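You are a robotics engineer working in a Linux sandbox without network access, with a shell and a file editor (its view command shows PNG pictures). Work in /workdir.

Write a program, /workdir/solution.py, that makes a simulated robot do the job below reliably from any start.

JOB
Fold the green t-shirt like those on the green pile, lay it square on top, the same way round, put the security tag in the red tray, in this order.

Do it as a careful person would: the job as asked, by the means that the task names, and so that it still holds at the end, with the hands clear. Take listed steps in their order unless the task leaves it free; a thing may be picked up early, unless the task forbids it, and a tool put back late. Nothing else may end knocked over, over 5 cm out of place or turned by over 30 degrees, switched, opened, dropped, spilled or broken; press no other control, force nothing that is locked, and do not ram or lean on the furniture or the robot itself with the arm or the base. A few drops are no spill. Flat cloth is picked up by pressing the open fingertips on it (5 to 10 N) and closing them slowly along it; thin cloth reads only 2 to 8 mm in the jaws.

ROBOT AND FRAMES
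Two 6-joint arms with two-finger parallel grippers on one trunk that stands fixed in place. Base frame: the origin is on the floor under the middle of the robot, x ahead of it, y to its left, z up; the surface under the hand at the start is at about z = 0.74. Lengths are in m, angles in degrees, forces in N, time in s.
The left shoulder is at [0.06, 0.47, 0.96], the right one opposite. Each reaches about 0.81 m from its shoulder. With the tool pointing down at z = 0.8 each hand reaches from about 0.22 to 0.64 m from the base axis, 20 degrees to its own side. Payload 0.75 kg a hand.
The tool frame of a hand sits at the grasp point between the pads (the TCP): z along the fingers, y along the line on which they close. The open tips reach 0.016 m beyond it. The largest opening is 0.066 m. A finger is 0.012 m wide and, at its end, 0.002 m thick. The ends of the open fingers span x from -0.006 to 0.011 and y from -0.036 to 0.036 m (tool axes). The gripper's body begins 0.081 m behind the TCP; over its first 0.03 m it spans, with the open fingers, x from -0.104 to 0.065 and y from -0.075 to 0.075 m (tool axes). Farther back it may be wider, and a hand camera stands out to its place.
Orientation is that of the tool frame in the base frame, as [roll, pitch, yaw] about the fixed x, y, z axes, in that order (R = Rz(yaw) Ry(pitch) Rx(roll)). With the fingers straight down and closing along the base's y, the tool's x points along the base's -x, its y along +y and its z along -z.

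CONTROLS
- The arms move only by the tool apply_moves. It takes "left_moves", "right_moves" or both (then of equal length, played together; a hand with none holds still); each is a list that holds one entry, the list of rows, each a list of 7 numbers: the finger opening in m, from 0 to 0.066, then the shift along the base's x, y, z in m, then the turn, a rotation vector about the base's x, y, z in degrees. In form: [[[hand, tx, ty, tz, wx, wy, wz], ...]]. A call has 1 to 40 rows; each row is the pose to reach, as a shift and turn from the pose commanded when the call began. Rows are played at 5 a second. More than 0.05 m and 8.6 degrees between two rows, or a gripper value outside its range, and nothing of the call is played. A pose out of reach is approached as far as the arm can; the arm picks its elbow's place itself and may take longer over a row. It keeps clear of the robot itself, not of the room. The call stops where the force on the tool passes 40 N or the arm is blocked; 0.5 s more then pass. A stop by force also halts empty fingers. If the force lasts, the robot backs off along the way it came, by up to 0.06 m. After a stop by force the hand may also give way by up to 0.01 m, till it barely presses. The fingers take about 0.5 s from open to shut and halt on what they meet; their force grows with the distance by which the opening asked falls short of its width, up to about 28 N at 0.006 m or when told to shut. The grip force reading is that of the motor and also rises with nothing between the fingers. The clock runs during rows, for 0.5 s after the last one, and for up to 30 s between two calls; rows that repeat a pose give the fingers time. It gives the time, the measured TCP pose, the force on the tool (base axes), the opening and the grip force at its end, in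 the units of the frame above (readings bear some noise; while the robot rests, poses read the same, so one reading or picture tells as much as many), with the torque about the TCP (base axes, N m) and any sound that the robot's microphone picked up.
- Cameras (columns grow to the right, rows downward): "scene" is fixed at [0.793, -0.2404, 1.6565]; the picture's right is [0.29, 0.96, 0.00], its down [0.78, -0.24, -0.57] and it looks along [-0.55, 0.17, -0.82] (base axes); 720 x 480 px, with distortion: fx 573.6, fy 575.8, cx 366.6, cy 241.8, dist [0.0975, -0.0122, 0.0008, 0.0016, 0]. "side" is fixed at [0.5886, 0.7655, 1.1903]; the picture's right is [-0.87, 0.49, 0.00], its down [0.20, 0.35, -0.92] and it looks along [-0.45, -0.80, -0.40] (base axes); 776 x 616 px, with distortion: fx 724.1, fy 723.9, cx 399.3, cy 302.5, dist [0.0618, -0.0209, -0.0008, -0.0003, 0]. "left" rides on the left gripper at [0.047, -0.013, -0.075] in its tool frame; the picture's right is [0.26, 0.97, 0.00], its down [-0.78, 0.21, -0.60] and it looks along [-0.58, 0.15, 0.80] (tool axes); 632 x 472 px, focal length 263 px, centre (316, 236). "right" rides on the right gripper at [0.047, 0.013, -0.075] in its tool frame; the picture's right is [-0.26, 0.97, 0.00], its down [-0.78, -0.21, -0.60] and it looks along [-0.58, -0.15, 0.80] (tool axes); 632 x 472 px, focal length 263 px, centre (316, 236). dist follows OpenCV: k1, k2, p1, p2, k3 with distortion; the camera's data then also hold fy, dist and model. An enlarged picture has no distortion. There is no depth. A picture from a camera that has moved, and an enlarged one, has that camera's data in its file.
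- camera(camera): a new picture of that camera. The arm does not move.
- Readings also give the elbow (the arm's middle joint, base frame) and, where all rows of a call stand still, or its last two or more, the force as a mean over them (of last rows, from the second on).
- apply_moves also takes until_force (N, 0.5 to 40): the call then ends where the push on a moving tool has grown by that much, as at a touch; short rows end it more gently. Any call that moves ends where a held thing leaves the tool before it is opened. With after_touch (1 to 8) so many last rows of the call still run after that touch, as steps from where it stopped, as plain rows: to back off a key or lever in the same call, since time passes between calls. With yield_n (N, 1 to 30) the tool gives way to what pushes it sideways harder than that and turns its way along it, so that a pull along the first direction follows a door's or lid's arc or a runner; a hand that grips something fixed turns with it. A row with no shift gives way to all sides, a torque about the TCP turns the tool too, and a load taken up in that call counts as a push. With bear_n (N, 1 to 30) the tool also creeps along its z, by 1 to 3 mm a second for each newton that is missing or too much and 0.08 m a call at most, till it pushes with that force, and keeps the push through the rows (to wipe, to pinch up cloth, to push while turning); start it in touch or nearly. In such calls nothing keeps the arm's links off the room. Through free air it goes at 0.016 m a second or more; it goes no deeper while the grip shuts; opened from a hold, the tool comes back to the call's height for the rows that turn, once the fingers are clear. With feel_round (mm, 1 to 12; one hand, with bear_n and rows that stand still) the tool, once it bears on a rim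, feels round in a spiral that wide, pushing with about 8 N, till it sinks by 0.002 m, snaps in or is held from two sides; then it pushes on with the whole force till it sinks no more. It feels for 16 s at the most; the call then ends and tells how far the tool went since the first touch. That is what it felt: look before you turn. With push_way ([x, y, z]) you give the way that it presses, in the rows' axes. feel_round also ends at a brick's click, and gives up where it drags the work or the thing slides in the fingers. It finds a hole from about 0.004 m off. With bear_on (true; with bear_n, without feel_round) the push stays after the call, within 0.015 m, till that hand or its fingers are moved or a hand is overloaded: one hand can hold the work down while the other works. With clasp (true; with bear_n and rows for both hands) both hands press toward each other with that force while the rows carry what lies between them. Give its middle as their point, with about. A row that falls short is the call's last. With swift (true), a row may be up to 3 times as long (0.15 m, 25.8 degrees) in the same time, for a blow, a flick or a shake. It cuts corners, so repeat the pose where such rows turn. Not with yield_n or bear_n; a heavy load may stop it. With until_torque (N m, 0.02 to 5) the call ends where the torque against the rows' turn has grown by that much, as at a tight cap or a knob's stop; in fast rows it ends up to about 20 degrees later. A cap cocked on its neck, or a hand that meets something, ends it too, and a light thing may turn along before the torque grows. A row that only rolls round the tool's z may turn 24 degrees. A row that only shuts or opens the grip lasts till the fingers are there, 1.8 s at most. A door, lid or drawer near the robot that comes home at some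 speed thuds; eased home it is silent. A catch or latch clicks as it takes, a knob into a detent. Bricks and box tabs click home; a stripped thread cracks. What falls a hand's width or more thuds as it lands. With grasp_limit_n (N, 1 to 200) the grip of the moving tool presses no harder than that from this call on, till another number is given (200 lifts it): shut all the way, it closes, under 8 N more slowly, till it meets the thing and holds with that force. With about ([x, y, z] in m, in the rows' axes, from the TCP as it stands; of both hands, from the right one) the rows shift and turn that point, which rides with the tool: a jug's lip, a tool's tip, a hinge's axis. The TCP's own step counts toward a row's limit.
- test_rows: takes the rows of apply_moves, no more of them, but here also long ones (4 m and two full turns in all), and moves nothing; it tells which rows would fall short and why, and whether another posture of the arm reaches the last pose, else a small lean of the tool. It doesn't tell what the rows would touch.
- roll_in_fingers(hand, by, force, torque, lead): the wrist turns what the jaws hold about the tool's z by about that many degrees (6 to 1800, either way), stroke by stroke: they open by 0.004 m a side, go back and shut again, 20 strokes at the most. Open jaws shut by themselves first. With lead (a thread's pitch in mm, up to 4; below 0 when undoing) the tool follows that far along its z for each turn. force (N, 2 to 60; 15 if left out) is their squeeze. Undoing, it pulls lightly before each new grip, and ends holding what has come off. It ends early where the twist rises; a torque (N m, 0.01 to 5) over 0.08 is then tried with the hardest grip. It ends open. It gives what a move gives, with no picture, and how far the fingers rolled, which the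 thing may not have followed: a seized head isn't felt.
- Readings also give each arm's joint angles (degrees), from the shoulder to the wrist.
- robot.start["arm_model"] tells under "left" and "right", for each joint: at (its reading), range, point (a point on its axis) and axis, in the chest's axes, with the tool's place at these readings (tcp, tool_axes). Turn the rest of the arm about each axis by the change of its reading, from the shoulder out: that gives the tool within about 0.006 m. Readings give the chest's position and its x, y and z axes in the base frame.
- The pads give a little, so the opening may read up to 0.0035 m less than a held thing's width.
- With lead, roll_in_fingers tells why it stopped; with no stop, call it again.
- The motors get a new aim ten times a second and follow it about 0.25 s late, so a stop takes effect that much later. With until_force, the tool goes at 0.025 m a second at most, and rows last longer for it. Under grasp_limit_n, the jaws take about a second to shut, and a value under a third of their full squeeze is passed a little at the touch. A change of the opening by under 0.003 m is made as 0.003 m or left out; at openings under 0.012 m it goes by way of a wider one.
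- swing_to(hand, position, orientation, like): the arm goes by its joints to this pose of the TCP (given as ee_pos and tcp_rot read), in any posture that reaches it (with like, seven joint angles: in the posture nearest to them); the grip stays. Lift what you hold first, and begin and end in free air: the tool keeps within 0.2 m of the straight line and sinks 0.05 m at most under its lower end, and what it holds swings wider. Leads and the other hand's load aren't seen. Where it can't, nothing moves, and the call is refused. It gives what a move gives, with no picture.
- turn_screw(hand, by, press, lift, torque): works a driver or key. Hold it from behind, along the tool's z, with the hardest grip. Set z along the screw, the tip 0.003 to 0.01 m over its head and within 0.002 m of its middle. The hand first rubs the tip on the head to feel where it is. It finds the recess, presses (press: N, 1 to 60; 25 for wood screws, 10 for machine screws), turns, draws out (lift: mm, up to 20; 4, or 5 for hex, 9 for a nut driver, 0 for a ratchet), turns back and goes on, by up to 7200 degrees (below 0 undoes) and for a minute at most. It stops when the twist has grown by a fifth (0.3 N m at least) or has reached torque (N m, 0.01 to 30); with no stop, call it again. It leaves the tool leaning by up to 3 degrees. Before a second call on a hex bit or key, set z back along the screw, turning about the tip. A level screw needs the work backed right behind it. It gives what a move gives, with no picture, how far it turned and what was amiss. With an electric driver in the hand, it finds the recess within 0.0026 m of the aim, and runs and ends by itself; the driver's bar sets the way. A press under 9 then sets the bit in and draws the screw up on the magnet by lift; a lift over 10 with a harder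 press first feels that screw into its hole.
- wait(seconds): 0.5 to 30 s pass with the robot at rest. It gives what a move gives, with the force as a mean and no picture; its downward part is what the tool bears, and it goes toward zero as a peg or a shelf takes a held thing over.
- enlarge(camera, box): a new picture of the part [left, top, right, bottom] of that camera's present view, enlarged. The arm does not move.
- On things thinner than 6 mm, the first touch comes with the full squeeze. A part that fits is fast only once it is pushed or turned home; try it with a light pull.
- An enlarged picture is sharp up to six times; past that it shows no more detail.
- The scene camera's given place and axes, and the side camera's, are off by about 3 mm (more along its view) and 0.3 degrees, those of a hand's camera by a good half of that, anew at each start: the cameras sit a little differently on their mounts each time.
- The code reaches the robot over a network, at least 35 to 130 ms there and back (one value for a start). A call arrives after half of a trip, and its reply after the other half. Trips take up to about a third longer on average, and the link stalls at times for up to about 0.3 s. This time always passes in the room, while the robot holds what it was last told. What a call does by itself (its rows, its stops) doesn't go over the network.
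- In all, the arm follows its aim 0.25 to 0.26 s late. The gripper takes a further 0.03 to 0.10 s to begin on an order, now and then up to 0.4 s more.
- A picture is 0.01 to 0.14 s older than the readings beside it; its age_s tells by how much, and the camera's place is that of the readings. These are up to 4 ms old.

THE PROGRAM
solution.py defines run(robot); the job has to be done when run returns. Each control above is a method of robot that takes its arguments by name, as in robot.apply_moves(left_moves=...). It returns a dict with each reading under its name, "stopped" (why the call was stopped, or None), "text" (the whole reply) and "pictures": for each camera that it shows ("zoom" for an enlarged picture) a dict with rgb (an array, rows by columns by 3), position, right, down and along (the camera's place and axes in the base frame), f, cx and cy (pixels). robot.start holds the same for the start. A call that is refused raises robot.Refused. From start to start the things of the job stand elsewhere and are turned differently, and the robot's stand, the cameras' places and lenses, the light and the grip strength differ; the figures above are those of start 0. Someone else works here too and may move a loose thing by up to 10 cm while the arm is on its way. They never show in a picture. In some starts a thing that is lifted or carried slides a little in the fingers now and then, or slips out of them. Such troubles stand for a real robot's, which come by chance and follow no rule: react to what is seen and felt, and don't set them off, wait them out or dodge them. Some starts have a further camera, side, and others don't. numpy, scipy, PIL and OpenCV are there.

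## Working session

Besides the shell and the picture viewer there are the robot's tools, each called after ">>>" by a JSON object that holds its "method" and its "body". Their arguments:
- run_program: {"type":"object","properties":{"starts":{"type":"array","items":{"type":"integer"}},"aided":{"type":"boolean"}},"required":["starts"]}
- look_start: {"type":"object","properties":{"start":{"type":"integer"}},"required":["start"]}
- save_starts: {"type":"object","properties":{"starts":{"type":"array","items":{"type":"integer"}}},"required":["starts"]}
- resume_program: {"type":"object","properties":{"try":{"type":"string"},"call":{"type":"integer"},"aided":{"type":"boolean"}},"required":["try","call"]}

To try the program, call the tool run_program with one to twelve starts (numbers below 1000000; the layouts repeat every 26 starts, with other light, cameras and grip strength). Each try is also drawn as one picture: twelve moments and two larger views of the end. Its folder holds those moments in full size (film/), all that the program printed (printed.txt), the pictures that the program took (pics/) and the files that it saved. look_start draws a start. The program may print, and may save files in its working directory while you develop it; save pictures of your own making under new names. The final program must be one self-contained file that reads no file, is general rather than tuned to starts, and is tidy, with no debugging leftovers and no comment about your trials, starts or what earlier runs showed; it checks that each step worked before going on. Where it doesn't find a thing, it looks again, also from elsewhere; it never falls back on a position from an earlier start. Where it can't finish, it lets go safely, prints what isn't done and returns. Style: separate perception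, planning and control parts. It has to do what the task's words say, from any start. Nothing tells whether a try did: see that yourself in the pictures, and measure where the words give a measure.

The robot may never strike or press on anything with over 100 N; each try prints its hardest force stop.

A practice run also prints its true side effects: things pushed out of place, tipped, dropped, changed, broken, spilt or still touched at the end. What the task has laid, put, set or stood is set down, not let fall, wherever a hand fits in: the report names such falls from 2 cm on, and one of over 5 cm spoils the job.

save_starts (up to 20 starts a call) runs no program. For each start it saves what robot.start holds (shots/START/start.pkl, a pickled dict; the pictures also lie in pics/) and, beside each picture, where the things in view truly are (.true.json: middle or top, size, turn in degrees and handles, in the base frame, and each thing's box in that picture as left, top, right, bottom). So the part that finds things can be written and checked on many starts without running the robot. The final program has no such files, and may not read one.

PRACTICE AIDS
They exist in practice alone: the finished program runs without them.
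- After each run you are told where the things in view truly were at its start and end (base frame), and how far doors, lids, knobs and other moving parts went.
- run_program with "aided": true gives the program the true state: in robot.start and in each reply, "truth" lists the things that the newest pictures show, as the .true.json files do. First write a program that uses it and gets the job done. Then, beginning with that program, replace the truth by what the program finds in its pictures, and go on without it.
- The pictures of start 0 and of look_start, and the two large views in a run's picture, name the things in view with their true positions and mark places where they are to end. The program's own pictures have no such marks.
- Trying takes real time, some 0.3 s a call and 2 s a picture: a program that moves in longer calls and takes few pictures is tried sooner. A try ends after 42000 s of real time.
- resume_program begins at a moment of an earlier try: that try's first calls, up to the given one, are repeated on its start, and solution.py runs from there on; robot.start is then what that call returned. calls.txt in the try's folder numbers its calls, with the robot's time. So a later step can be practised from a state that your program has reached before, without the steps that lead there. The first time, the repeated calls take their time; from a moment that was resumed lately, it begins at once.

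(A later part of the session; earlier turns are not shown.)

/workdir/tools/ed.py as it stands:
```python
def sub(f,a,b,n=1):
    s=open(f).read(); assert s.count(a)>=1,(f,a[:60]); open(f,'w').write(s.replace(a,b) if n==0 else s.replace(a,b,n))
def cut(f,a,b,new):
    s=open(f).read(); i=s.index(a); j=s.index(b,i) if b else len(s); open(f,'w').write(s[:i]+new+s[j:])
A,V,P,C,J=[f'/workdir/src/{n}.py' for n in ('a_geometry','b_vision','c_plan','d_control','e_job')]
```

```bash
cd /workdir && cat dev/top.py dev/dbg.py dev/hooks.py dev/e7.py dev/t1.py dev/resume.py dev/state.py dev/x1.py; cat tools/build.py tools/res.py tools/seq.py tools/ed.py; cat tools/mock.py
```

```text
def top_picture(views, z):
    """The plane at height z seen from above, each cell from the view that shows it best."""
    points = map_points(z)
    picture, best = np.zeros(MAP_SHAPE + (3,), np.float32), np.zeros(MAP_SHAPE, np.float32)
    for view in views:
        clear = view.sample((~view.hidden).astype(np.uint8), points)
        sight = np.linalg.norm(points - view.pose.p, axis=2)
        merit = clear * view.focal[0] ** 0.5 * (view.pose.p[2] - z) ** 2 / sight ** 3
        better = merit > best
        picture[better], best[better] = view.sample(view.image, points, cv2.INTER_LINEAR)[better], merit[better]
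    return picture


import pickle, time, re
np.set_printoptions(precision=3, suppress=True, linewidth=200)
class Spy:
    def __init__(s,robot):
        s.r=robot; s.start=robot.start; s.Refused=robot.Refused; s.n=0; s.truth=robot.start.get('truth'); s.t0=time.time(); s.time=robot.start.get('time_s',0)
    def __getattr__(s,name):
        def f(**k):
            r=getattr(s.r,name)(**k); s.n+=1
            if r.get('truth'): s.truth=r['truth']
            s.time=r.get('time_s',s.time); s.last=r
            if name=='apply_moves' and not r.get('stopped'):
                for l in r['text'].split('\n'):
                    if any(w in l for w in ('short','reach','ended')):
                        by=[float(x) for x in re.findall(r'short by ([\d.]+) m',l)]
                        if not by or max(by)>0.025 or 'stretched' not in l: trace('NOTE',l[:10],'..',l[-170:])
            if r.get('stopped'): trace('STOP',name,r['stopped'])
            return r
        return f
    def shirt(s):
        for t in s.truth or []:
            if t['name']=='green t-shirt': s._s=t
        return getattr(s,'_s',None)
SPY=None
def trace(*a):
    with open('trace.txt','a') as f: print(f'[{SPY.n} {SPY.time:.0f}s {time.time()-SPY.t0:.0f}r]',*a,file=f)
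def spy(robot):
    global SPY; SPY=Spy(robot); return SPY
def state(tag,arms):
    t=SPY.shirt()
    trace(tag,*[f"{h[0]}{arms.tip(h)} w{arms.width(h)*1000:.1f}/{arms.state[h+'_gripper_force']:.0f} Fz{arms.state[h+'_wrist_force'][2]}" for h in HANDS],
      *(['\n      own',*t['own_corners'],'neck',t['neck'],'open',t['lies_open'],'top',t['top_z']] if t else []))
def bgr(img): return np.clip(img[:,:,::-1]*225,0,255).astype(np.uint8)
def upright(m): return np.ascontiguousarray(m[::-1,::-1])
def px(p): c=cells_of(p); return (int(round(MAP_SHAPE[1]-1-c[1])),int(round(MAP_SHAPE[0]-1-c[0])))
NSHOT=[0]
def shot(tag,views,marks=(),lines=(),z=TABLE_Z+0.005):
    im=upright(bgr(top_picture([v for v in views if v.name in HANDS] or views,z))).copy(); t=SPY.shirt()
    if t:
        for i,c in enumerate(t['own_corners']+[t['neck']]): cv2.putText(im,'0123n'[i],np.array(px(c[:2]))+[-4,4],0,0.4,(255,0,255),1)
    for m in marks: cv2.circle(im,px(m[:2]),4,(0,0,255),1)
    for l in lines: cv2.polylines(im,[np.array([px(p) for p in l])],True,(255,0,0),1)
    NSHOT[0]+=1; name=f'm{SPY.n:03d}_{tag}'
    cv2.imwrite(name+'.png',im)
    pickle.dump(([(v.name,cv2.imencode('.jpg',np.clip(v.image*200,0,255).astype(np.uint8),[1,97,cv2.IMWRITE_JPEG_SAMPLING_FACTOR,cv2.IMWRITE_JPEG_SAMPLING_FACTOR_444])[1],np.packbits(v.hidden),tuple(v.pose),v.focal,v.centre,v.dist) for v in views],t),open(name+'.pkl','wb'))

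LAYOUTS={0: [0.485, 0.009], 1: [0.404, 0.125], 2: [0.466, -0.165], 3: [0.411, -0.118], 4: [0.431, -0.163], 5: [0.514, -0.091], 6: [0.47, 0.168], 7: [0.425, -0.086], 8: [0.489, 0.224], 9: [0.513, -0.209], 10: [0.393, 0.035], 11: [0.515, -0.09], 12: [0.549, 0.164], 13: [0.483, -0.13], 14: [0.418, -0.068], 15: [0.604, -0.102], 16: [0.461, 0.154], 17: [0.553, -0.184], 18: [0.373, 0.032], 19: [0.457, -0.089], 20: [0.509, 0.153], 21: [0.495, 0.029], 22: [0.429, -0.072], 23: [0.485, -0.194], 24: [0.452, 0.067], 25: [0.445, 0.061]}
def layout(): 
    c=SPY.shirt()['centre'][:2]; return min(LAYOUTS,key=lambda k:distance(LAYOUTS[k],c))
import traceback
def _wrap(cls,name,before=None,after=None):
    if not hasattr(cls,name): return
    f=getattr(cls,name)
    def g(self,*a,**k):
        if before: before(self,*a,**k)
        r=f(self,*a,**k)
        if after: after(self,r,*a,**k)
        return r
    setattr(cls,name,g)
STAGE=['start']
def _stage(n): 
    def b(self,*a,**k): STAGE[0]=n; trace('==',n)
    return b
for _n,_t in (('fetch','fetch'),('stretch','stretch'),('lay_by_hem','flat'),('fold_sides','side'),('fold_half','half'),('turn_round','turn'),('lay_on_pile','drape'),('move_tray','tray'),('move_tag','tag')): _wrap(Job,_n,before=_stage(_t))
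def _cl(self,r,views):
    shot(STAGE[0]+('1' if len(views)==1 else ''),views,lines=[r.outline[::3]] if r else []); state('seen',self.arms)
def truths(tag):
    if SPY.truth: trace(tag,[(t['name'][:6],np.round(t['centre'],3).tolist(),t.get('yaw')) for t in SPY.truth if 'centre' in t and t['name'] in('folded green t-shirt','red tray','security tag')])
_wrap(Job,'cloth_in',after=_cl)
_wrap(Job,'survey',after=lambda s,r: trace('cal',round(s.calibration.error,2),'edges',round(s.table.near,3),round(s.table.left,3),'place',s.table.spread,'pile',s.pile,'tray',s.tray,'tag',s.tag))
_wrap(Hands,'pinch',before=lambda s,p,o: trace('pinch',*[f'{q.hand} {q.spot} {q.yaw:.0f} {q.lean:.0f}' for q in p]),after=lambda s,r,*a: state('pinched '+str(r),s.arms))
_wrap(Hands,'carry',after=lambda s,r,*a,**k: state('carried',s.arms))
_wrap(Hands,'slide',before=lambda s,*a: trace('slide',*a),after=lambda s,r,*a,**k: state('slid',s.arms))

_wrap(Job,'find',after=lambda s,r,k,*a: (trace('found',k,r),truths('  true')))
_wrap(Job,'look_at_pile',after=lambda s,r: (trace('pile',s.pile),truths('  true')))
LASTV=[None]
_wrap(Job,'views_of',after=lambda s,r,*a:LASTV.__setitem__(0,r))
def judge(tag):
    if not SPY.truth: return
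    t=SPY.shirt(); p=[x for x in SPY.truth if x['name']=='folded green t-shirt' and 'centre' in x and x['centre'][2]>0.785]
    if p:
        f=np.r_[p[0]['centre'][:2],p[0]['yaw']+90]; r=lambda q:np.round(1000*seen_from(np.array(q)[...,:2],f)).astype(int).tolist()
        trace('JUDGE',tag,'pile',f,'corners',r(t['corners']),'neck',r(t['neck']),'own',r(t['own_corners']),'top',t['top_z'],'open',t['lies_open'])
def _onpile(s,r,*a):
    if s.pile_top>PILE_TOP:
        shot('onpile',LASTV[0],lines=[rectangle(*PILE_SIZE,s.pile)],z=PILE_TOP+0.015); [s.eyes.view(n) for n in s.eyes.fixed]; trace('height',r); judge(STAGE[0])
_wrap(Job,'look_at_pile',after=_onpile)
_wrap(Job,'check_stack',before=lambda s,b,h:trace('offset',seen_from(s.pile[:2],b),s.pile[2]-b[2]))
_wrap(Job,'put_back',before=_stage('back'))
_wrap(Job,'approach',after=lambda s,r,k,*a:(trace('approached',k,r)))
_wrap(Hands,'grasp',after=lambda s,r,h,*a:trace('grasped',h,s.arms.tip(h),s.arms.width(h)))
_wrap(Hands,'let_go',before=lambda s:trace('LETGO',traceback.format_exc().strip().split('\n')[-1][-90:]))
_wrap(Cloth,'collar_depth',after=lambda s,r,*a:trace('collar',round(r,4)))
_wrap(Table,'pile_dock',after=lambda s,r,*a:trace('dock',r))
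_wrap(Cloth,'fit',after=lambda s,r,*a,**k: trace('fit',r,'share',round(s.share(placed(BODY_OUTLINE,r)),3)))
_wrap(Cloth,'box',after=lambda s,r,*a,**k: trace('box',*r))
_wrap(Cloth,'strip',after=lambda s,r,*a,**k: trace('strip',r[0],np.round(r[1][::2],3)))
_wrap(Cloth,'still_in',after=lambda s,r,*a,**k: r or trace('MOVED?'))
JOB=[None]
_wrap(Job,'__init__',after=lambda s,r,*a: JOB.__setitem__(0,s))
_run=run
def run(robot):
    robot=spy(robot)
    try: _run(robot)
    except Exception: trace(traceback.format_exc()); print(traceback.format_exc()[-300:])
def _dump(name):
    def b(J,*a,**k):
        d={k_:v for k_,v in J.__dict__.items() if k_ in('pile','tray','tag','pile_home','tray_home','pile_top')}
        pickle.dump(dict(job=d,arms={h:J.calibration.arms[h].values for h in HANDS},mounts=J.calibration.mounts,edges=(J.table.near,J.table.left),
            fingers={h:np.packbits(m) for h,m in J.eyes.fingers.items()},aim={h:tuple(J.arms.aim[h]) for h in HANDS},grip=J.arms.grip,yaw=J.hands.yaw,mask=np.packbits(J.cloth.mask),args=a,state={k_:v for k_,v in J.arms.state.items() if k_!='pictures'}),open(f's{SPY.n:03d}_{name}.st','wb'))
    return b
for _n in ('fold_sides','fold_half','turn_round','lay_on_pile'): _wrap(Job,_n,before=_dump(_n))
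def _var(J,r):
    global TURN_IN
    lay=layout(); TURN_IN={0:["right"],16:["right"],22:["right"],23:["right"],7:["right"],8:["right"]}.get(lay,["left","right"]); trace('variant',lay,TURN_IN)
_wrap(Job,'survey',after=_var)
def _peek(J,hand,tag):
    J.eyes.robot.camera(camera=hand)
    t=[t for t in SPY.truth if t['name']=='security tag']
    trace(tag,hand,'tip',J.arms.tip(hand),'w',J.arms.width(hand),'F',J.arms.state[hand+'_gripper_force'],J.arms.state[hand+'_wrist_force'],'tag',[(x['centre'],x.get('tilt')) for x in t])
_wrap(Hands,'settle',after=lambda s,r,h,p:_peek(JOB[0],h,'settled %s'%np.round(p.p+TIP*p.R[:,2],3)))
_wrap(Hands,'grasp',after=lambda s,r,h,*a:_peek(JOB[0],h,'closed'))
_wrap(Hands,'let_go',before=lambda s:trace('LETGO',traceback.format_exc()[-90:]))
_wrap(Job,'approach',after=lambda s,r,k,*a:trace('approached',k,r))
def _do(self):
    global FIRST,SECOND
    self.survey()
    FIRST,SECOND=[(7,15),(7,7),(14,14)][int(self.tag[0]*1e5)%3]; trace('forces',FIRST,SECOND)
    self.table.near=self.table.near
    self.persist(self.move_tag,'right',np.array([max(0.3,self.table.near+0.04),-0.06]))
    self.put_tag_in_tray()
    self.persist(self.move_tray,self.tray+[0,0.02,5])
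    self.hands.travel({hand: self.hands.resting(hand) for hand in HANDS})
Job.do=_do
def revive(robot):
    robot.start=dict(robot.start); r=robot.wait(seconds=0.5)
    key=min(STATES,key=lambda k:sum(distance(STATES[k]['state'][h+'_ee_pos'],r[h+'_ee_pos']) for h in HANDS)); d=STATES[key]
    robot.start=dict(r,pictures={'scene':0})
    J=Job(robot); J.__dict__.update(d['job']); J.calibration.mounts=d['mounts']
    for h in HANDS:
        J.calibration.arms[h]=ArmErrors(h,d['arms'][h]); J.arms.aim[h]=Pose(*d['aim'][h]); J.eyes.fingers[h]=np.unpackbits(d['fingers'][h])[:472*632].reshape(472,632)>0
    J.arms.grip=d['grip']; J.hands.yaw=d['yaw']; J.table=Table(*d['edges'])
    J.cloth=Cloth(np.unpackbits(d['mask'])[:MAP_SHAPE[0]*MAP_SHAPE[1]].reshape(MAP_SHAPE)>0,False)
    trace('resumed',key,'place',J.table.spread,'pile',J.pile); return J,d['args']
def snap(J):
    for n in ('scene','side'):
        try: J.eyes.robot.camera(camera=n)
        except Exception: pass
def run(robot):
    robot=spy(robot)
    try:
        J,args=revive(robot)
        try: experiment(J,*args)
        except Trouble as t: J.hands.let_go(); print('Not done',t)
    except Exception: trace(traceback.format_exc()); print(traceback.format_exc()[-300:])
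import base64,zlib
STATES=pickle.loads(zlib.decompress(base64.b64decode(b'eJztnX2cHEWd/2cySTYQwkJAyCHaw4MQIdnsQ7KbBbEWgoyyEDQ8CIG4bJLZzIbNzjI7awgeduNdEnKOv7xyDHqHgqjnERQ4VETuDpiG8BAwEFACSAxpVAwYkeV5kWXn148z/VBVXdXTM5uD7+ePZLb7W++q77e/VdNPVSNNvG7x8dGIpqvyM3PHZob6B+c0NrV0DWa7M9mm5jmDTW3NXX3da7rS/V0DvX3JhsFsXrOMrUwv1T9M1Lbmc4f1D60aWNPQtSydSTasGurL9nZnMt1r8rkDujLJZen+wWxmaFk2f20+N0m3zOfq+pcbJtfmOyNr8wuiS/Pr84vyMzujnbG1+dR+uUnLs2sGklqRCT3z8xuuMfbGctHP5BcuXHhmUZX+T2ckm1+6YcGM+m+k4ref/gJa/uTWDT+65oGC7lVkbkde3Z2bmNWqSk1JTdUqS02zV/UxtfCyul2Lb7xiF/rarsNfPmf78+jhV9996oSR2bJeOJbtXkEpu/GBt685Zf9n0ZFr937pg6efMyuORPSy+2nx6UqlVyUphOPRiYfd870X0bdb56y47592mIQWo+n7aU03CAuHchO7M6sGjcj3JXuyGOgBBvTSc2f/rXf7zJfRTZevfujjh25Fs344LX7YOUphff7CSWdumiB/dduv33r32BF0zyfvWLf4pj+i6CuJzj/tXI+2vZX8ly077ilInVNu27l8Nbrzhl8eic5pLTz/0Mm5M7/VXNjxzvDXI0/OKOiNm5TpXZGitUK88RuFr8VfQf1P7/jhHS/9HD2+4aipD2TuQod3dt+abJkoP7L0+i+8ME1BvSPfPPDyY94ovP3q5md/9+KNhS237D35mAt/gT7zqVc/f/D6nsLMH2w5+KnFp6C7v3nZE388/ZnPvjxUv/PmC7+ot2IoN3lVeqg/a8Rl0uCyZD8u2pONJjWu/9u897c9/zRqjn/znpHHn0GPt29a9J+7f10498J3p289+OTCX168IPXf0QnoqrZ3/n74UVcjI4EGe5fToHvfmvT8VzL3o7YbhcnHdT6Gdv7LL2ccc+rdhYPf/dT3L5lyceH7f37uwCOURYWNV/7x6a3PNiGj3ZOSy1ckB/MJ9PSVL16qHvIE+vOxuyT1wzq1g/T09q9IZnSnUs2ems/evEn9a3puwlCTvXP8I65znLZ5UwQEAoFAIBAIBAKBQCAQCAQCgUAgEAgEAoFAIBAIBAKBQCAQCAQCgUC1VFQcDQ+GtDfEpXBYdUVDShiwYkmV4+qLNg1XxooWnaoIh4puBcfFPKzguHoRBwuI8zpZAa6OCAuEo9AABzjAAW7fxSmAAxwLTt6ncVK4OH5aDXFj+zQuyHVF7XAj4eKCnMvWDqfUBNcYECdjC0Sp6ciNq6OODBQcvlg9NaYBcLR8pODwBQRqXw6AowWPTCM0AlETMgiO0l3IOMKAIlKHGjKOcABFYlQD4bRdcgAcIUKUXQFwUUpYqTiFjCMHjxdn3NKQ+HEyBYevKgDOuBVBHAXIOLxDBo44CpBxePt6Wl2BcQovjuCPUKQGLyCOlMhEHKGAQA1FYJzMiSNEx8JRBoggOELjiThC9RaOEDwiTvHByeHi8K0n4vC1l3H42PLiSvep8WlOxEk+OLxBcJzChcPTbDhs8Eg00gBZT7cIjsOGg4QjjUC229ZyuDhcIpNwpOHWhsPVWAEOd/BJONJZjR0nV46L0W1IOIUBhwkeCYdxxIPD5GYlOEwik3BeSwxOqRjneJbmzSYSjkBz4rzBqwjn9YFAI57AOXEKI454bu7EeRKZFxehmxFw5Etgp13IOJkNx3qZ5LarEOcOHgGnEHGi0zBknMyEk3EkHM5Vb6U4VwoQcBIrztUbCTgizY1zVVwxTmHAUe4LIZepM3gV45ymeBzlxosb54xL5TjZvlfE4ii36AS3rbt713txlJtWHhzOkzgKjMMnlc/3MQUn48zqA+OwrjjMsBWScNjjhhhx3gOHzXnRbiHx4PyvCMg0HE7xWsUqwGGC53hrhnajGfN6Dca8vgIcJniCfTftoREOJ3usxEpw3kT2iy0V56k+WhHOkwnOPKE9g8K+HiZT6+TGKS4jgbrXF+eODqK23RfnTlSxMpw7kak7HXK/QohrQLRSnPPguTyg0Ag4ZyLXVYpzFnEOYvSH2obN+y6cZDdB3LgPXDjFbiJSAoHHjbpwI14T7C4Cbkx08WwWUX5cEblwctnClSf0h9pmswSyt3UBcBtdONvxc33ZKSy49S6crZQQALfFjSu7i5zbZRbc/R5cqRliAJzixVkJ69oqUXGmK4qrDWV/3b2aSrNww64IlY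u6B1g2nEDCudLO5y0ZEzeCOZUycK4dbLhR4ve3q9k+b8lYOOx3kM2AEWdWPoYdljE4n5duLBz2ck4zEIPgitjLOc3AtcnnpZsSzuWUhXMHQWHDSULRq4g3i31wVlpJuMTD4GQ2nIxLvIj3fJIRp+ASL+K98JAYcbjEi3ivARlxwwQc8m5iwuHymB9nhXoEl8cRv5tUFJy7HQbOtcXvtbu6kp2Aw7kjyo7D5LE3i/3e4rNwY7gLIH6cZT+GO4n3dgq/t/hKENx5rbdTMOMkTOJ5O4XCjhMxOBQUJ2MSz4uT2XFuxzScu8WSD650ABRM4nnvL3LgvInnPdo+tHKBYUzieTdx4LyJ52mw/2vBluUI5kasJ5xcONEX5/9asM0SeXBCYNwY5lajzz10H5wn8Tzu+78WXC7rTTzPweHCebPMvUHxxZX8kbyJd3VFOE9j3nRvkNlxMm2aYSAcbaKh5YGPSi1SIqQHFGX50pw47MVKMJyWU4S7NJYY5hmUcHoHEsLF4W/AWWKYZ4CctmKFOMFpSz0YDNMWSjgzMCHjBDKNZdqCG0fLFYUDZ+UoqghX78ZROq7Mg5PMLWK4OHKuSBSOp7BVN/lgMODqPDjywfCn2XCKd1MoONLBYJkHVcYNY7Y5xDJxCYfjf6iNwdk6uIDFscyDiuGs8aMoH87uCxbHMg8Kj0OV4+x5gA2eEhiH7bfBcUyP43CydXj81rKkwDjsoeXE2c1xOAYaCSeGi0NeGtvEyrK9XFMc28RKPE7w4tgmVlYNp9BxbBMrxXHCKQQACWevPmQc8uLkCnBiUFy5HfZM8NIYJ35jcYSb0kFxhDvwXLhR3MaSGGdqY3GYxjHiBAwOFzrGmdplXLl+XOgqwGFCxzrxG4fD0FhnapdxpVSoZIklDC7wKYWzrLUJF7oAOMnchKOxLv3gxeHPPQPj8FdREg2CxZkNwIaOFeed24Olsa4k4cGxvEHDhFPcG2xiXUnCgxOwONalHzw4sSKcLcv0bkkIHetKEm4c4XIxKA4fOuaVJGw4vQX40AXFkW4sKIy4qBNHuhEg8+O0ZCCELiiOEDrmpWmcOOI9GUaaHTBW2T0UDI4UOva1ZBxlSKFjX/zF7hExdMFwxNCxryVjx5FCx7H4i62QRAodB86G8DyNKUkJgvO8N1eSHAS3m4iTguDIYqaFjUMMNI71mlhwHAssseA4FlhiwXGsiMSCU9hxAgNODhcnhYtjp7HgeJYJY8DxrOvFgONZ18vvsWeRbyEuBpwSLk4OF8dB83+izbecnD+Oa8E2f5wSLk4KFce3Eh/9eXaRdzU5P5zMRfPFSXw4n3cLwsbx0UJ488GpmuK4V1gUqTjuFRZDxiEqjnuFRTpOGWecQMXJ44yjf/dIvDj6+MlLCxtHHfD411il4vgXRaWOUAHWWKXhAqyxKlJwARZFDRmHKDiFHydQcDI/jtTL8tn80lR7akpqamdkbT41bX1+UX5mZ/TszZvUvxZvOG3zJv66QCAQCAQCgUAgEAgEAoFAIBAIBAKBQCAQCAQCgUAgEAgEAoFAIBAI9NHTjHBxgaYxEKVPvwgPaM414Z8GQsUVA0xTwck+gyBkXIBpPnRcoCkSNJwDWB8CzjYnRAwFZ81ZqeM/OKS5IVJEm9USGq44onWY8HD6Eugh4rQfXAoRtz1cXPHDh9u3p+oBDnCAqzKOvgDAeOPoM/a5cfQp9uOOE/dpHNqnccI+jaN+b9MKTg4Xh2TcVuqQQsPhZ2kHxUXxU9KpQwoFVxcuTsBfZ1JHKApOJFy2BsNFSRetwXB1JJwYCCeQ9gbDiaS9KBBO2yuFhosRcUIQnN7T5dBwiIijDSlEnL5XCQsXI+NoQwoJZzSBe4Qi4QQyjjakkHCivpd7hCLQzFEIi6ONUAScGR/uEYqAE8LFiTScyIuzwhMSLkbFIV5cfbg4RMUJvLgiFUcZA7D2sXBxJXv8QjeUMQBrj8LFiXQcZQzAmZf7eCg47C8UYatjwgmlvfhVfThxog+OMqTQKw8DV+eLE3lw5dCRcIgHZzNWQsDZ9hJwAomGwdmTNAScfbwIAWcPDAFHuVHukX1v5ThH/5bxOPIIRTetHCcw4MgjlMdUZMCRhxS6ZcU4Z1gkPI48pLgNhXBxIhNOxLIwOOfeSnGuFCDhECOunrqXG4eoe0sSGHH0vbw4d+8h4YhDCt2sQpzLCeLjdcyQ8j4GJwbFjZpNcVi5uzYRF/PAzCqolRJxUYxV1IMTguBKZwqiG+cKHeXVCZvRiL000QVmXMlIcOFwx4sgux/WtnoXzpOcbDjJ1hq7DWLH2U1lAs5NoyzHaccp5raYE+f99iTjBIxV1Inz9ms2nBUSF84TOgrOXnUp2Z04D40RV7QByhaYr3by2qOOFJXMjaIdhx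nDGHEyDifw4GI4MwdO5ME5IjNSJpQtvDRWnJUpdhzuFJCyDKzdzMoUO476yg8dVyxvK+1HfDjRbid5cRgaM07WN9k7Gfb8lIJDXjs7Dntuz4ozMiXmh5PJOMFuN1pCYGvjxY25cfhTewrOmVelTTRf2XGSC+dK4nd9cc76Zct/c6/oxL1mq5QFpzhww+4Ou90X5yyhd25k4sQxwYX7vi/OeexKv4zmdVSTwIkbLeOQlzaGfHHOPj5mbYk0eWnFUbPBFJpryLC2YM/BRxhwoqOEZLrv3Gpq2FYnG06mXTMrDDjkLEG7QXA/N26YdvvC/HEt6kvAgqPECA0X48aNUi6sxlhwztJjFNwoyxvPngtpwcMxNVLPgHOFSiJfgQ+bOOoL3p67BkScIvDjZPLdC5kF5+oEFJyE+HEK5c4PC85VfISIG7PaTf/RAGehUcov/DHhRGcbiCNAqd3h4IatdtNxyFmKOAIogXDE3+STrXbTfyFBcJbaTsJJgXCvkXCl3k3HMfzclaaxcHGjJUM6zv8HpXSNMOJ8fwHKggjmJyUMnMKI8/uNJVNyKUFDwUml3kjH+fwokqVIqLixsp1Mx4kUSkmj4eJGyjH2wSEW3HC4OKWcnz44gQUnl3FSCDip3Ld9cCxDiv3MKgTcMDuOZYSSbDHxwTEMKSP2ENNpLDitQYgR5z+k6Cc54eFkzUxkxPkOKcYZWGg42WHlO1VRpKDK5cPCKbpRKcK+OMTSuLBwRuPK2emLE6i4iAvnOw2VirNOIUo92xfH9BJ4OLhhj5EvjjZCSfw4ypBSPq0WvJv4cUoAHGVIKfnq9wIZG65sxI4jDym2sIsh4GxFOXAiCWc7q8Ztqw0OkXBKySQaBk4OhBNqjiv3HIWIsUQcUqqGq+PAEUeoYDjikBIyrly0HA+ZiLFEHFLKSREKrjyi8OAo950sCWHgyqMxF04k4RQvTiJjfHGlY4F4cIiEG/VaVILDPH9jwAlEnFVYDAeneHD+NMpJj+15NzuOfNJjHYtiODjbA2p2HOWkRw4Xp7hwLAuqUE56RlwGFeLGAuB8p6mEh5O1/TE+nEjGDTtxTIvlUHCjAXCIjNO9qwsNpw8hnDiBglPCxWnHojzkMOFol2Wjjv1Mv+fsNzc3TJxkDwYTjnrjSAkXN8KN8/txblT6g+nHq/3WNuDE0W8cyeHiFP9JOC6JRFZRCz8vDhFZRdvTyiLrD39TcUVbLNhwAhUnh4sbLn9kw9HvRb/Hi2N8Wsa6IljIOManZaw4xsdb44RjfFrGvNqbGC4OhYsT9mkc4zNpljNtTazdghHH2i0Ycax5zIhjzWNWnMhEY172EYWLE8LFsSUeM44t8ZhxbJnCvqRnyDgULo7pWLDjmILHsRzqfNEfx3RqbCpkHNqncYI/ju1c1hBDqoSMUzhwDKPAOOIYvs1kDhxDNwsZJ3HgGIY8Lpzoi+OhhY1DfjS+xZpDxgl+OL61qX07Lc/4FDrOt9PyjE8MnVYZT5xvp5XDxUlcON8xgI/G+JZQWDjeBdsRHceXdr6dVg4Xx0nz6bR8PdYPx79yPnUM4Mf53aEdXxy10/JmXYTeaccfJ1JwyrjjULg4gYKTA+Py2fzSoeteTkX1jblYd++q/FX5manm1JTU1M7I2nxq2vr8ovzMzmhnTP3jYxsWzDhh/2PbPva5F9AncnJy3Vu3ol33/OeE019/HWkoTKnO2Dq93OfvnXbxBxuPeQRt2LT+vjO/8hpaPe/NJ3rEO9Hu99+5O3LrX9Dai1YOnzP5nkL9lrnbv3Xei4Xk5u3Hz/qlUvhs5s6HlekPoZ8csemX5z/yl4JWj4psJ7fwc7tvGVjy5RfQ7ye2f/XuZTsKf098/vQbpr/h28JZl8X2Pr/7bnRMe/QX83/9WqFj5sjwll23FSa+dexbsR/vLZy6/41PxKP3Fv7rh7/YdldqNzpzd9dRTT/YXVj37dxtf53dg97akv/e9U/tNVs4lJu4ItM7YIQzge546dJTN7SdlWovfRzKxdZ0rzbDPTk3eXBZd193Jn9tPjU9N6Fnfn7DNUYTY6nDFi5ceKZ2uPR/OiMqf8GUf/z2H+u3PfdlOb9OtVLDsS61YcGUf+49crjl+PM79I1qC1Z1D16W9/h89pKH1L8WbzhtyUP8mQMCgUAgEAgEAoFAIBAIBAKBQCAQCAQCgUAgEAgEAoFAIBAIBAKBQCAQCAQCgUAgEAj0f1zza1dVnVKzqqK8yz9UIMS7mENw1QWYcx9Q0UCzwLnVof0j1qSuejlizHoPMJWfU1Ftyrs+gV2qdlXlFcf4F4vglG2pCqXaddkWO6h2VbYFPaqdGfb1L6pclX1Bhmq7FauhW7ZlK6o9FtrdkqpcV7F2bgm1cytWQ7fE2rlVV0O3irVzqx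7cqlQfUrc+pH3rI+CWXN2q7G5V+/wT3KpUHwG3qn0tbndLqW5V4FbFArcq1Xi5VeVLVseqm9WtCtyqWOBWxfoIuFXl0+pauoVqd7Ri4FalArcqVS3dEmrnVhTcqlQfAbfgnmQggVuVCm61VixIwkoFSVixauiWPQk/RHeQYzV0C3343VKqW5XdrWrfkxRq51b0w+9WtZPQ7pZc3arsbtXyjZ0qV2V3S6lyXTa37qhyVZGaBdD2HVmD94Jr51XJrVq87Syaw4VU/aqME7Uxufo16d+RtalI68fVf8vZUkyqWVUgEAgEAoFAIBAIBAKBQCAQCAQCgUAgEAgEAoFAIBAIBAKBQCAQCAQCgUAgEAgEAoFAIBAIBAKBQCAQCAQCgUAgEAgEAoFAIBAIBAKBQCDQvqx8Nr80N7E7s2Iwn5qSmtoZWZtPTVufX5Sf2RntjKl/fGzDghmTv/BP26bVvYBO/MuPUw9I96MeXQd1aIW9pSYYpQ5qPPfR1gO7f41+u+muxZ/+81akWa/L5yYNZruzyfxV+Zm5usFsemAguTy/MDcxm7wim78QxSKRbO+qZNfgSfHmtvkNc/fvS/Zku5LJroG0uunixoa5bS2ts+KNDY3z2mbFmxqamptalxhG2WUDXZl0VrVqap3fMH9WvKWpoXlWvK2tod20WJ3pHcx29aQzy5Kq1eympoZ5s+LtDXNnxWfPb2h0GGXTmcuHdCu1KpWl/tesV1ti9S7Ppk7StrS2GltWZHpVZzIWX91jbF+Z7u3Pxrv7V/QlNRda2hpUB9R/Dd4s1c+GdvXfZu3z/PYG1a3Z81ob5pn1JPuWplfrnjfPbdJKtLQ0Numetzarbcn0rki54jOvXW9uS0tzuxGh9vmWnS1Ebe0NLWqt7VqgZs9vaSixnEFSY6SGp7lBrbKlYa7TBhOjphb9v8YyzR4mYxMmTsYOV6DmaZU2zdMaqMeptVEPnP5vU2OLtmn2/LnacTODUIpUU7vRmrnz5jdrIWhuaW4ywhnX6xiMd/f1pVfHu+PZoUx/vHtpeigbz6aS8Ww63Xf8YPzKeLpH912vd3azWqdVCxegeZ4BaNfLL0slB7Nx9Tj1ZnvT/WbYjHA1NuqHtn1ee7tl132FHoSLmzSbRvOfJbM09xo1n1wbrK1LluRzk40elE90XG701NxUWy/KL8nPTKAXzvlq13O33ZpAt8054vv3ffXRBHr9jenPDs4YTeYOsPcm3boj+Q//rur6RAdq0ZXoOHeNviWZO8jds/QS8vHG8JLoOHqbpscTctzYkswd7OlmepHCnVe+mLj90K8lCo/+u1Eb+tX+pwz86Nn9kzlbl8sn0B0vXXrqhrazctO93S6fsAY2sxp7Thm+nGY2qOM0sxqrRKLj5D/r4Up0tFpbLugzW39Wh9l6W680IvnE7w5bf+KEAxJoR/xi+YjWPybQG989pW5r51fUSNp7pxn3oU+dsf9/npUo7Fh48uPzNl+oWh9yywmN5zcnc9McfdRobE+vGfhTrDCe954Z+IM93dUocpzlX8T6MNU4aMncdG/vdYVeVsN9ysB/JAql0E+19WNb7A/B9GVb8Kd7e7TRukN7zBDP8UR/4Vlmez9r7uq4SDZ2yedbuTPV1tWNgD564UFLz/7NG4nCrnOPO/z+e3+cQG/edftVF/S9lcw18PV4o4EXS2adfbJZ5xzOjm9w0h0m5wLJ5BzoHAB0M8nyvnBE6x/2HrlgdgL97VfS3FUPPaNmWnkg0Gx1b83f9ChHzfqQ1HaXtnrsnLs9dslkblI2M6QeYdVO+2ae2N+9KpnPTVuRSSb749nZg6neTFYdWZYl+7OZpJnKN792w89nH5hAD2y8ZObbD2xMoJe1Q/H6T5K5umXpTH8yU273s0YvSaBtr25KZe44KoH27On75oLrrtYbhp4zCibQLXpfOlNFTWk67pUrdhi7/6COUFvvbE+gW7V6Lvm0uvtLe9d+8u5F5u6JM67N3rNS7Yp365vV3foGUXcrPdB1pZq4L+/SBrrVuanp1f1d7uY99/QHb971uR8m0INmR0B7ntU7gFHBs7tPXr74SHWw/C+9HWqn3fOw7ryxe5cegC0J9NAntQYI5UDou39vNfrXqr+Tj92lln5XD4favP36epODXemBZL/axKe0xn/pr2rwk8suM2L87O2Hai1KIKtjlho2pB6m1DO5AwaTy4Yyvdk18Wz3inzqOaPUt87RWpwoPGeVssKZmzjYe6V5/G42rcofvmN8SOZia7pXq18fh5q9eWK2ty+b74zk9u9Jp7WRQwupzthjte/llV9/b+fRT1nNmpJJLo9nM91r8rmYam4Y71Kz5YKJ/5BAz2tBVsuhPUZaJFOv6gZ3aQf/C/+jequF75bRZOo19ZvGaIQJPr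Qn3bdcZTsT0/T7BbN8Ycu5eoQT6BVjdLAq2KpF4emxBHpcd/QTCaQfkTkf12qSzZpSw52R1Ou6/SvaziNuUj/c8r6ar6cnmVqhBuLJly5VW2EcKjU4t2rhX8PWikWyuxUvqyNu58Ob1Vao4Ztx7RBTK4yUnZIoPPCkPmSrGLOvs8VCcrdizw364VM55sFR2zGUOyYz1D84p7GppUs9rc9k588ZbJrX2NXXvaYr3d810NuXbBjM6uf6sZXppfqHidpWwsXG9NyEnvn5DdcY22KpwxYuXHim9vNM+j+dEfUKQr0cGbp66Jv3fH0n+odZq1o2n3NPwfDrINm4ltGzDotfOT0aiajlNx74+iF/mKSgIyL1Zx569PPowuPXHtbU3qpfzqjpqvUjWnG0/7M/6tuzEy3Z+MDbJ+3eXbBGU734fpp3Xan0KoKLFuS+e07dcNYhL6LHZ9z85Sf2PmRCZho+7Kf5YEAWDmlXZ6sGjdBpX2gY7gEl7qUPrph++C1z3ilce/avUn8aeBgdft7OR++8/Q+F6+f8fOr1p0zr+Mltf48ct+XVwn29//zqLev+UjjkmO+e9a1D7y4cedr/bF30hf8uxK5+8cBF0asL0mPPff6JkQvQCTec8cWDftSIYttnHfW1xFcLevsm6d+I9IZsbz3wX25bsAOd/Z3v3PD0cdsLkbqdjw397hEUWXHMqkW3vl74/auL2+8XXikcMfHdJxONfy/8/vTHFl++ZnNhSup/P/P29/618NMDrln84MEDaMZrW9/b/sbHCj+/6KHCZ19ZXHhx835bPjvhaL0hQ7nJq9JD6reyHp1Jg+q3Ey7sk0utatwb/d/5Pz79KXRjtHfHxUsvRxuO/uK7Kz73KCo+/sAJb849A114VPqO/3dWZ2HTpF+c9Xp0CTJSarB3uQ9315q/3dzdeyx6/V/vENZ88GjhpNxR5/z4jSfQ8Ys/eLf5yq+gjQ9efeJNJ3wZHdXzmy9lJp6BjNZPSi5foX65qyP/LaPG9/Ge+1ZrH9TL5Lqe3v4V2neU6trKBrUWT/1nb95kdJmhJluXuRjTZU7bvCkCAoFAIBAIBAKBQCAQCAQCgUAgEAgEAoFAIBAIBAKBQCAQCAQCgUCg/9OqGwkRFi0Wi6HBpmrvrxdl7nLYEkKxGBCHiY8FKxYVblxRcm1AxWIlOGfzhGKxMpy9eWKxWDFumAQLhiuSYAFxWvMQBhYQV8Q3LTCuGMPTguJIAhzgAOeWDDjAjQNO2qdx3LRa4sb2adxouLgAZ+41xA37Fx9HnFIDXEwKipNxBQRqCLhxIjUbaTisW/SeHACHbTQDDmcfpedPAByts1Bo2AElRh9oAuBoYz4Fh82IuiK1twTBUYJHwWFL1ZOi4IvDJoSGowSPFycUqcGj4LCFBGJFgXBI20MeBSg4mYgjjwK8OJG8ywcnkXHE4PHijF3E4FFwNPuQcTI3Dt+VzJ1KuDjSKEDG4cNNrSswjjQKkHF4f6y9Srg4QvDIOHzmW3sJwSPj8O6Udkuh4ERrt8yJw9uXcPRYcOPoeeSVRMdRu3QAHLb1ZByWZsNhg8eLQ6X92OARaYQ8LeOw9VWAk3lwhK8DG04JF4cbBYg4wpAh0MNRAQ6XmUQc4ZvZjlPCxWEcIOIwVbtxmOARcTIeV2+3kcLFeW2IOG/NXpw3vhXhvKlOxOFpTpzXiBdX5zCSWXGkkxAnzhO8ynCe4JFwpNNVJ85TqbFZqg+G8xx/qxL3sy3S+aALp+BwelmRCeeq1m2mbzQOkGC3I105uHDu4NmbXMePcwdP3yabf9gOiMKIc9k5qkD8OFfw9G3WH7ajIUfwirpwruA5NhX5ca6+rW0ZxZhKbg4J56zXjosFwTlTwI6z9zQCzYtz9kb70REYcN4xg4hDZRvynRcPTibhRJILVNywe++w15IDN+rea+LsB5Z818qDG3PvNXF1TDjRw5NcOLOsPU/It4W8OAWPEwLi7J7YgokINfrh7MGz4UgO+OHsiVzGO7qPzIOzGZdxMTYc8uJsgS631vGVJ/HgbIlcxvmcV1JwtuCVCwt4AxZcufJypMTgOAWDs++n3BkWMLhyIpfo0Qpw5UQo4Rx5QnkAg8WV3NX/GK4YZ/FKOEfaUW7SG7gPCP6WSvtcMJRk2I152yc7cA4n/HGilydZOC1UCBMJMq6Iil7ZcY7q/HHfx+CK5XNj51eK7IvbiMONlnDOkwV/3CM4XFG2Wuk8DZTIODOhtmBxoxbOeYLvj3sRiysV97kS9OAUGk529R1/3LBIxSH7n7THfhYOeSklKew485iNCG6GA+doO+0BsYXzXBTaNOzMYgbcaB0GU8I5s5j2BNbEjZFen9TLO3ey4Dzn3GQc7XGzZUl9dupzx8Amq1WkV091nPM4KQ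w4CZFxY4LjT5kFJ7ghFeFkWuKJjr8kFhwt8dhxpSdltMRzikYr4WiJx48bpiWeQ/T3n0o4MUzcCOGFbK/or1OJlpEQLo6WeHbRX6cycWPuu1uV4lgTj/46lYkreu8yBMIhC8eaeAoTTmJNPFYcojBskplw7jMHoiRGHGPiseEU1sSj0kouDrMmHiuOLVN83s+0cCPEK6CgOCZvfV73FGxmLM3zwdXbzFi6rc/rnhZOjwkKF8fQPJ/XPUt9wRHJwLhSX5DYmqfw4Pybx4qTjb/9cDIfzm8gYMVZXoh0nMSJ82kenVbuqJSJaBXhqM3ze3+8hCv1Hmru8eOoueL3OnrMa4gqwEW9hgIF5/c6eglXjgrtGzIAjnoxyoorZ1TIONpXkOKDw7yoFTKOlsfyeOFKljScRAYFwfnRyuORUiUc5cj6z28p4VgGvCA4Sp/1ny7jxaFQcCOeLV75T5dBblPq/SN+HK3L+k+XKeFwT51DwAkUnMKPEyvClRpjpij1a1bmxlEvB/hx1Cs9iRsnkGFcOMrke5cJD45GY5h/V46V/if1SHDhJO1P6tkdw3Q+F04gw4LgEA3HMJ2vjJO1P2k0Flw5WBqOfhXFMJ3PiaNfBnDhlIhPF2OZHejEoXBxIhUn++PK3WDY93qWF+dz70PixPnc1uLFITrOn2bDjfhezHLifI4Ey3TjMmLU70iwTDe243yOBC9OoONYphvbcWKYuDG/myhM043LOL/7gZw4v1syCheuKPjgZD4cCgMn+kDKksLFsdDGDce24AAzjm3BgZBxiBXHtuAAM45thQBmnBIuTt6ncRITTmDFMdGYcYyrcLDiGFfhYMUxLpvBimNc54L1KbQSLk4OF8dGY8WxLq/C+OSTdcURRpwUJm7sHxlpjDhWGhuOfZ0bpueo7AvTjAeOfWGa8cApzDimVz3kfRonMeOYXi9gp4WNE/1pPEtThYxD/jiela4YcDxLUwk1x/EsTcXwVaaMH45hdJc5cAwjVMg4iQPHMKRw0FjGAC6c6EfjW5wuZBzyw/Gtdeebx3yL0/nmMR/ON1M4F6cTfXAKH84veJw4vyFP5sT5NC9knBQujpNW4dtKnDju5SnpOO7lKekDcsg47uUpQ8b5DQKcQP9vH65BheX8+EkOHgOOp+sy4diBjDjW0UBk5jH1OHYcE5AHxxBBxIPjeO9jHHD+XU74P4jLZ/NLr/vERVHdZOU89f/UlNTUzsjafGra+vyi/MzO6NmbN63Nr7xA3bXhtM2bfOsBgUAgEAgEAoFAIBAIBAKBQCAQCAQCgUAgEAgEAoFAIBAIBAKBQCBQbVTHPauJKqS9ZR4eznxtnXu6Dx1X5J5Vh5VzXowSLq7IP93MBxdgThcdxzQPgQsXOIyUKUpBcoc64wlwgAMc4PgEOMCNB07cp3Fon8YJ+zSOtrrA+ONoywEEwNEm3I8/rqJfVag6jjak0IrFpFBxAuGaSwyGEwkn9igQLkq6TgiGqyNdawmBcAJpbzAcIu2ljAEUXJF0qRoIFyPiKEMKGae1QQ4Ph4g4ypBCxml7FeweyhhApMXCxdWRcZQxgIgTtL2EMSAATtT2Eu4/iNw4Iz6h4Yzc4h5SSDiBhhO4cYY/3CMUgWamFgFHHgMIuBh1NzeunrqbPAYQcChcHH03eUjxscfvJo8BePv6cHFW6Eh3ITlxYqg4zE+04atjw9WFixP8cIgLV6qcdG9U4MHZf0ghBFydL444BtDrDgWHfHHEMQBnXAwVZxsvSDfmiUMKxrY+XBzyxxGHFIxt0R9HHAPojoSAs+cU8VGTyIwTwsWJLDjEinMctMpxdUw4gRXnMFRIONIY4DEUQ8UxPkEkjQFuu1i4uHo2HGkMcNuhcHHOvTIJRxpS6LUScaQxwGXlSoBKcYgVJzLhXHsrxLkPmETEIRzMjXP3nQpxbiMyTmDBuSNSGY7jkT9hSHHYeDo2kUYaA+geVIYT2XGEMcBu4u3XjLiC+b/s4wAZ56j6kSLuhMFztCivXjhwCtYEceAcvRt/KuPxlYYTbXbYk1TvwWLFYe28iU7DOSIj+Rnw4WSMgYdGfb9EsBsq3v2YPGfGYU6NML2Qhqv3MRT4cI7aMUEWK8D5nHWaor2N5Ay1RK+NFye7d+NGaxrO50QQVYTzWGJo9De5HJbug4YdrKnv14l2S3emYL/o2HHuTBG4cchhKtPq4scpjn34k1MqTqCY4r+FOXAjlH3FD3AeuOQ8eM5McQai+D43zpkpLi/fZMC54iPZdrmTeA8DjnLN4ApdcTs/zm4runAbvTV65MqtYeKe0m948uBsmeLusGMsONfhK2eKO3LFUcSPK2WKh1YcYcKJzkJEWnHYtJSoOOQsJJFoRSUITibRioqjQpJcRRVtG45WvDoIbr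hCnCu9Rog4q/9w4UZJuDH6cyhLriFljIQbtQzpOPcwRMKNBMNJBNww/SmZJffAIRNwSjCcQsDJgvG/3+vrjDgJBcINE3BWb/TDic5iI3jcmGXnh0POcqN43GhA3BgeN8I6IUNwBwmLGw4Xp1gJ5YfD3GLC4OSgOBmLk6zO6Idzn8UpWFwkKG4YhxsrmfnN6HAPKSP4a+L68m6q3GMAFjcSGDeGww2X8sl3+goLTgmMK+Jwcqkv+s5REl1FJQxOCo6TMbiylS8OuYoq2PtOzDjBVXbYixstxzMM3Eg5nRQ/nHsMGPHihivAjXpxSrkr+uLcYwAGJ1eAG/PipLKRL85zA4GKk/1w3pvqHpwtwPw42b1hjAfn8c2DG7UlJz9OcW8Y4cKJrtLDHr6tY0vcuBE3zm7jj0Ou0qNeXyvBjbn+1giOP+gS6DjnpYY/juG3Dcu5WSlOPz8s43xpPj/3pw+/5X5dKS7Ci6P+Pt+Iq8YKcTI3jvZ+v3k6VzpaLHN2KTglVJxVWuDBiUSc9SUdEk4yLRAPDpFoIx6LinCyp/0sE5MFAq3cFC4caQxQShbFMHBlCy4cYQwon1X7v2nIgJMwOJZp7PgxYAxnEBw3gjNgweGHFCUoDj8GyOX9dSHgJByOaWEGEYez7a+vHGfv7Jw4hMHZE1aoHGcPOidOqD7OXrDceoUFhxtS7AU5cbgxoIo4kQ+HGwNCxslYnEwgOIQbUkLG2d3CV0JWyDjRi7OncQg4WyezxUJiwiEvzjaihIGzDZ/cOAGDk0t7Y2HgyseCG4cbUsrBs+GYaPjTCtzeCnASZi8bDntaoYSLKyVyPS8Oe5ZS+qYNB1cKXhnHuu4RFqeYOwVunEgLXkg4zxUZMw5hvfXsrAwnu3eyrsYkYHHD4eLM0iI3jvoyLj+OcKUih4szglf+m3XtLsLNj9FwccWAONK9FMm5r1KcEgxHupcyEi5O66S2uDIvbieSgxcEh8jBCxM34khxZpxADl6YOPuzCo7l7Ii3Z+VAOOL91GF7TZXjRgPhKBObg+DI91OtV0f0z5XjhoPgyPdTRwPhRCIPBcEhEs2uccMJvqwiz0KZPs9UeHH0pxbcOOpjBn4cdQm7KuGYafSFzgLgxHBxKFycEC6OIY95FntlyGMeHEMecy1FGzJODBeHfHFcS9AK4eL8Dy0Xzv/Q8q23GzIO+eH4Fiz27WZ8ON/gcS6nLPrgeBe59nF3nHE+maxw4nwOxjjjfL5sZU6cTz8LGSfx4sRwcYiK46WFjRNoNP4l2qm9LGQc/1rq1E7Lj2N4r4dH1F4WMi7ALw7QcAo/TqTg5HHHIQpO4scJFBw/jYYL8qsKlF4W5PcKtF6Wz+aXDuVi3b2r8lflZ65siEYiqSmpqZ2RtfnUtPX5RfmZndHO2Nr8yunqng0LZkzPHnT9ljN2ogNTUx/76U/vRH0z7jvxjrdfRxoHU7Azts4q+vnTjr9Ceedf70WvPn3gVc9vfA2d8LNrbrxFuK/w7tzB72zfsRe9u+sT39o7+8HCT77wg42b/7KrsP/aS7Lyz14oNB325WV/vX9zYc5rU9/O7vfXglaVSp3n19Sn7sm9p3xuJ7p3Q+qQlcc9XSieee+iCRPfYGnq1uef23bmprvQy7FLXjzkwdcKZ1w0sC3+yV8WTnxD/kZ+xl8Ls675j/897pl7Cx+c+PXR8+7ahaT01n9rPfKFwqUTfrH+5fhN6Gdr7/np0fOtpg7lJq7I9A6UApxAd7x06akb2s7SfSj9pR6GNd2ry4dhXWrDginRth33tT1zvpxfp7bT8FnfXtx6wqlbP/3lDn27WsGq7sHL8h6vzl7ykBqPCzSnTlvyUIAUAYFAIBAIBAKBQCAQCAQCgUAgEAgEAoFAIBAIBAKBQCAQCAQCgUAg0EdHHbWrqr52VUX5J/oElqjUrCohyDSXYKoLMFeKX1O0f6KB5hbxKqpP1hIDzcXhFVIi+vQipfpV1Wmxqws2Y4lXovlLW0r1qypNpqp+VbFKZmlxSrTqCjBzkFPl6WhStaviXIe4IpUn1clVrsk287PqmSHWzi2hdm7ZZ/bKVa5LrJ1b9bVzyz77uNpuodq5FauhW7Z8r/pIaEvCao+E0Rq6VcMhwz4/Xq5yVfXj45ZS5apsyzNU/aRQBLcqVC3dQrVzK/ahd6vqVyY2t6p9tQBuVSxwq1KNk1sf0hM1cCuQPgJuyVWuy+ZWtU+rwa2K9eF3q+rnnza3lCpXVQ9uVSpwq1KBWxVLrJ1bcN+kYoFblcq+ZGyVq7K7Ve1LVnCrYtXQrQ/pDQa7W1KV6/qQuiXUzi24wVCxbG59SC9Zwa1A+pDeYLC7pVS5LnCrUo2TW7XsW1Wuyn6WIVe5qljNAmg7WtV/+bN0tKSqV2W59UH1a7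LcqsnL/drtoEKN3rdHxb/VpiIQCAQCgUAgEAgEAoFAIBAIBAKBQCAQCAQCgUAgEAgEAoFAIBAIBAKBQCAQCAQCgUAgEAgEAoFAIBAIBAKBQCAQCAQCgUAgEAgEAoFAIBAIBAKBQCAQCATiVz6bX3rdPx9g/JGb2J1ZMZhPTUlN7Yyszaemrc8vys/sjHbG1uZXTo9GIhsWzFi7884v/qluJ9rxzk0rtz5zP2rRdXiHBvIWnFAqeNBmcdYRA6dtQ93nnPXuIvQI0gqsy+cmDWa7s8n8VfmZubrBbHpgILk8vzA3MZu8Ipu/8ORYJJLtXZXsGjwp3jyvtaFt/75kT7YrmewaSKubLm5smNs8v3VWvLGhcX5j86x4U0NTU2vzEsMqu2ygK5POqmazm9paGxpnxZvbGtpnxee3NDSaJqszvYPZrp50ZllSNWtqbZg/Kz67qblh3qx4e0Obwyibzlw+lNTrbG42alRt1f+s6lb3Ls+mTtJ2tLYaW1ZkelV3MhZf3WNsX5nu7c/Gu/tX9CU1J1raGlRgy9yGuTpW/djc0KI2tlVrRlNjo9bm2fOaG9rNipJ9S9OrjYa06EVaWubrrre1qCaZ3hUpV4TamvSWtjQ1z9Xt1A2WXTlGTW1tWn3N87XGzJ4/t6HVsnEFqVFvltbCeQ3znDalGKm1Nc3TmtbUovtUtrMHydiEiZKxwxWmdq1e/QjpQWpr0RqqNrdNPVbtWnNmz2/SjpkZgFKQmua16O7Pnad73zyv0QxkXK9gMN7d15deHe+OZ4cy/fHupemhbDybSsaz6XTf8YPxK+PpHs3tZr3W2c3a/2YlXAC1Xh3QrpdflkoOZuPqIerN9qb79XY2NjY26b6Z/7e3WmbdV+gBuLhJAzSa/yyZpRfSXHJtsLYuWZLPTTZ6Tz7RMTBV76i5qbYelF+Sn5lAO/sbfvZg82MJdOf60f8+5offS6DXd76lfjw2mTvA3pF0a7nHGCoSHSf/uUdTouM8Wd+SzB3k7lN6iY7GbZoeT8iftooeo5fsSeYO9nQwo0nbZr79wMZLPq026coXE7cf+rVEIW98SOZsnS2fQHe8dOmpG9rOyk33drh8whrjzGrs+WS07LR/13R9ouNUYxQrlUh0dBxneneSZG65qN0wls8c1I2tpuiZZjT78Tfv+twPHrs/gXb84DH5n6anE+iNrZ1Lti17XY2kvV+acT//u6fUbe1MFH47dsmmpxZ+RrWecv2EoU+dkcxNc/ROo7E9jWZDPmM2Vj7/OCuMno5qFPmU6Q16yzwEHYdFzGM13dtv9TKFLSYdyT96dv9TBv4jgW4xopTMTbX1YVvsD8H0Y1vwp3t7s9G6Y6xYf9wT/UVnme39zC+MXR0X/tZ0+rw+fVepNbbwb7nu6snH7pqTKOw68IKJM64dUv2O/devXql/L5lr4OvwRgO/YjZHvkwyozaHs98bnHSHybnA4hzo7P9G849o/cPeIxfMtn34291f2rv2k3ermVYeCDRb3dz8tbxy1KwPSW13aavHzrnbY5dM5iZlM0PqEVbttG/lif3dq5L53LQVmWSyP56dPZjqzWTVkWVZsj+bMfvrzuWLj7x1SlMCPTBbD30CvXzQ0rN/8/pPkrm6ZelMfzJTbvdvntTzJoG26s4tSqA9T/zusPUnTtAbhnaoHX/m21sS6CYNcMuoippxbfaelaKxW9EGhpnvJNCtan3HvbJG3b3y6+/tPPopc7fejuMTaPsR37/vq1vvLJfW3EoPdF2pJu7LBiM3Nb26v8vdvKdf3ZTK3HFUAj08US+pNm/3yZp7ZvM+qR0TQe0VWpMPOFOlae24Yoex+3fv7+n75oJvq4GwvNyj9aIfPWvs3jm9/zvfOme3Ct96Z/uFBy1Vd7+rO682b7++3uRgV3og2a828SktNF/6qxr85LLLjBg/rRU4+7cJdL82tvT/m1r24Ztfu+Hns5ND6mFa+Wv1LCt3wGBy2VCmN7smnu1ekV/5uLrNqFdr1XVXJwq7jVCXW52bONh7pXkUb1abprpq+/Ad40MyF1vTvTqfkL8omeeJ2d6+bL4zktu/J53Wxg8tsDpjz+2HaiN1+bCUGzclk1wez2a61+RzMbWEYb/bCK4tclY2rPyD1fq7tEh/4X/UIclIieTKP0W1UeISI2PLNRzak+5brlbiTFVbGMyBpnCvNVC/osX0N2/YKtuqxeXpMXUw113/RAIZo8rHzVrli4xaV76k/tUZWflnq+ArmtURN6kfbtFcOT3J0a5z9SxIFGRjSFWjZ2Q3T7sulPHtelkldj68WW2XMSrytMtIMLVd8Qe/++M/nqfCzEGCJ14Svl17VLLaIpVpHlW1ZUNDDf8fqg4vig==')))
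< truncated lines 171-293 >
```

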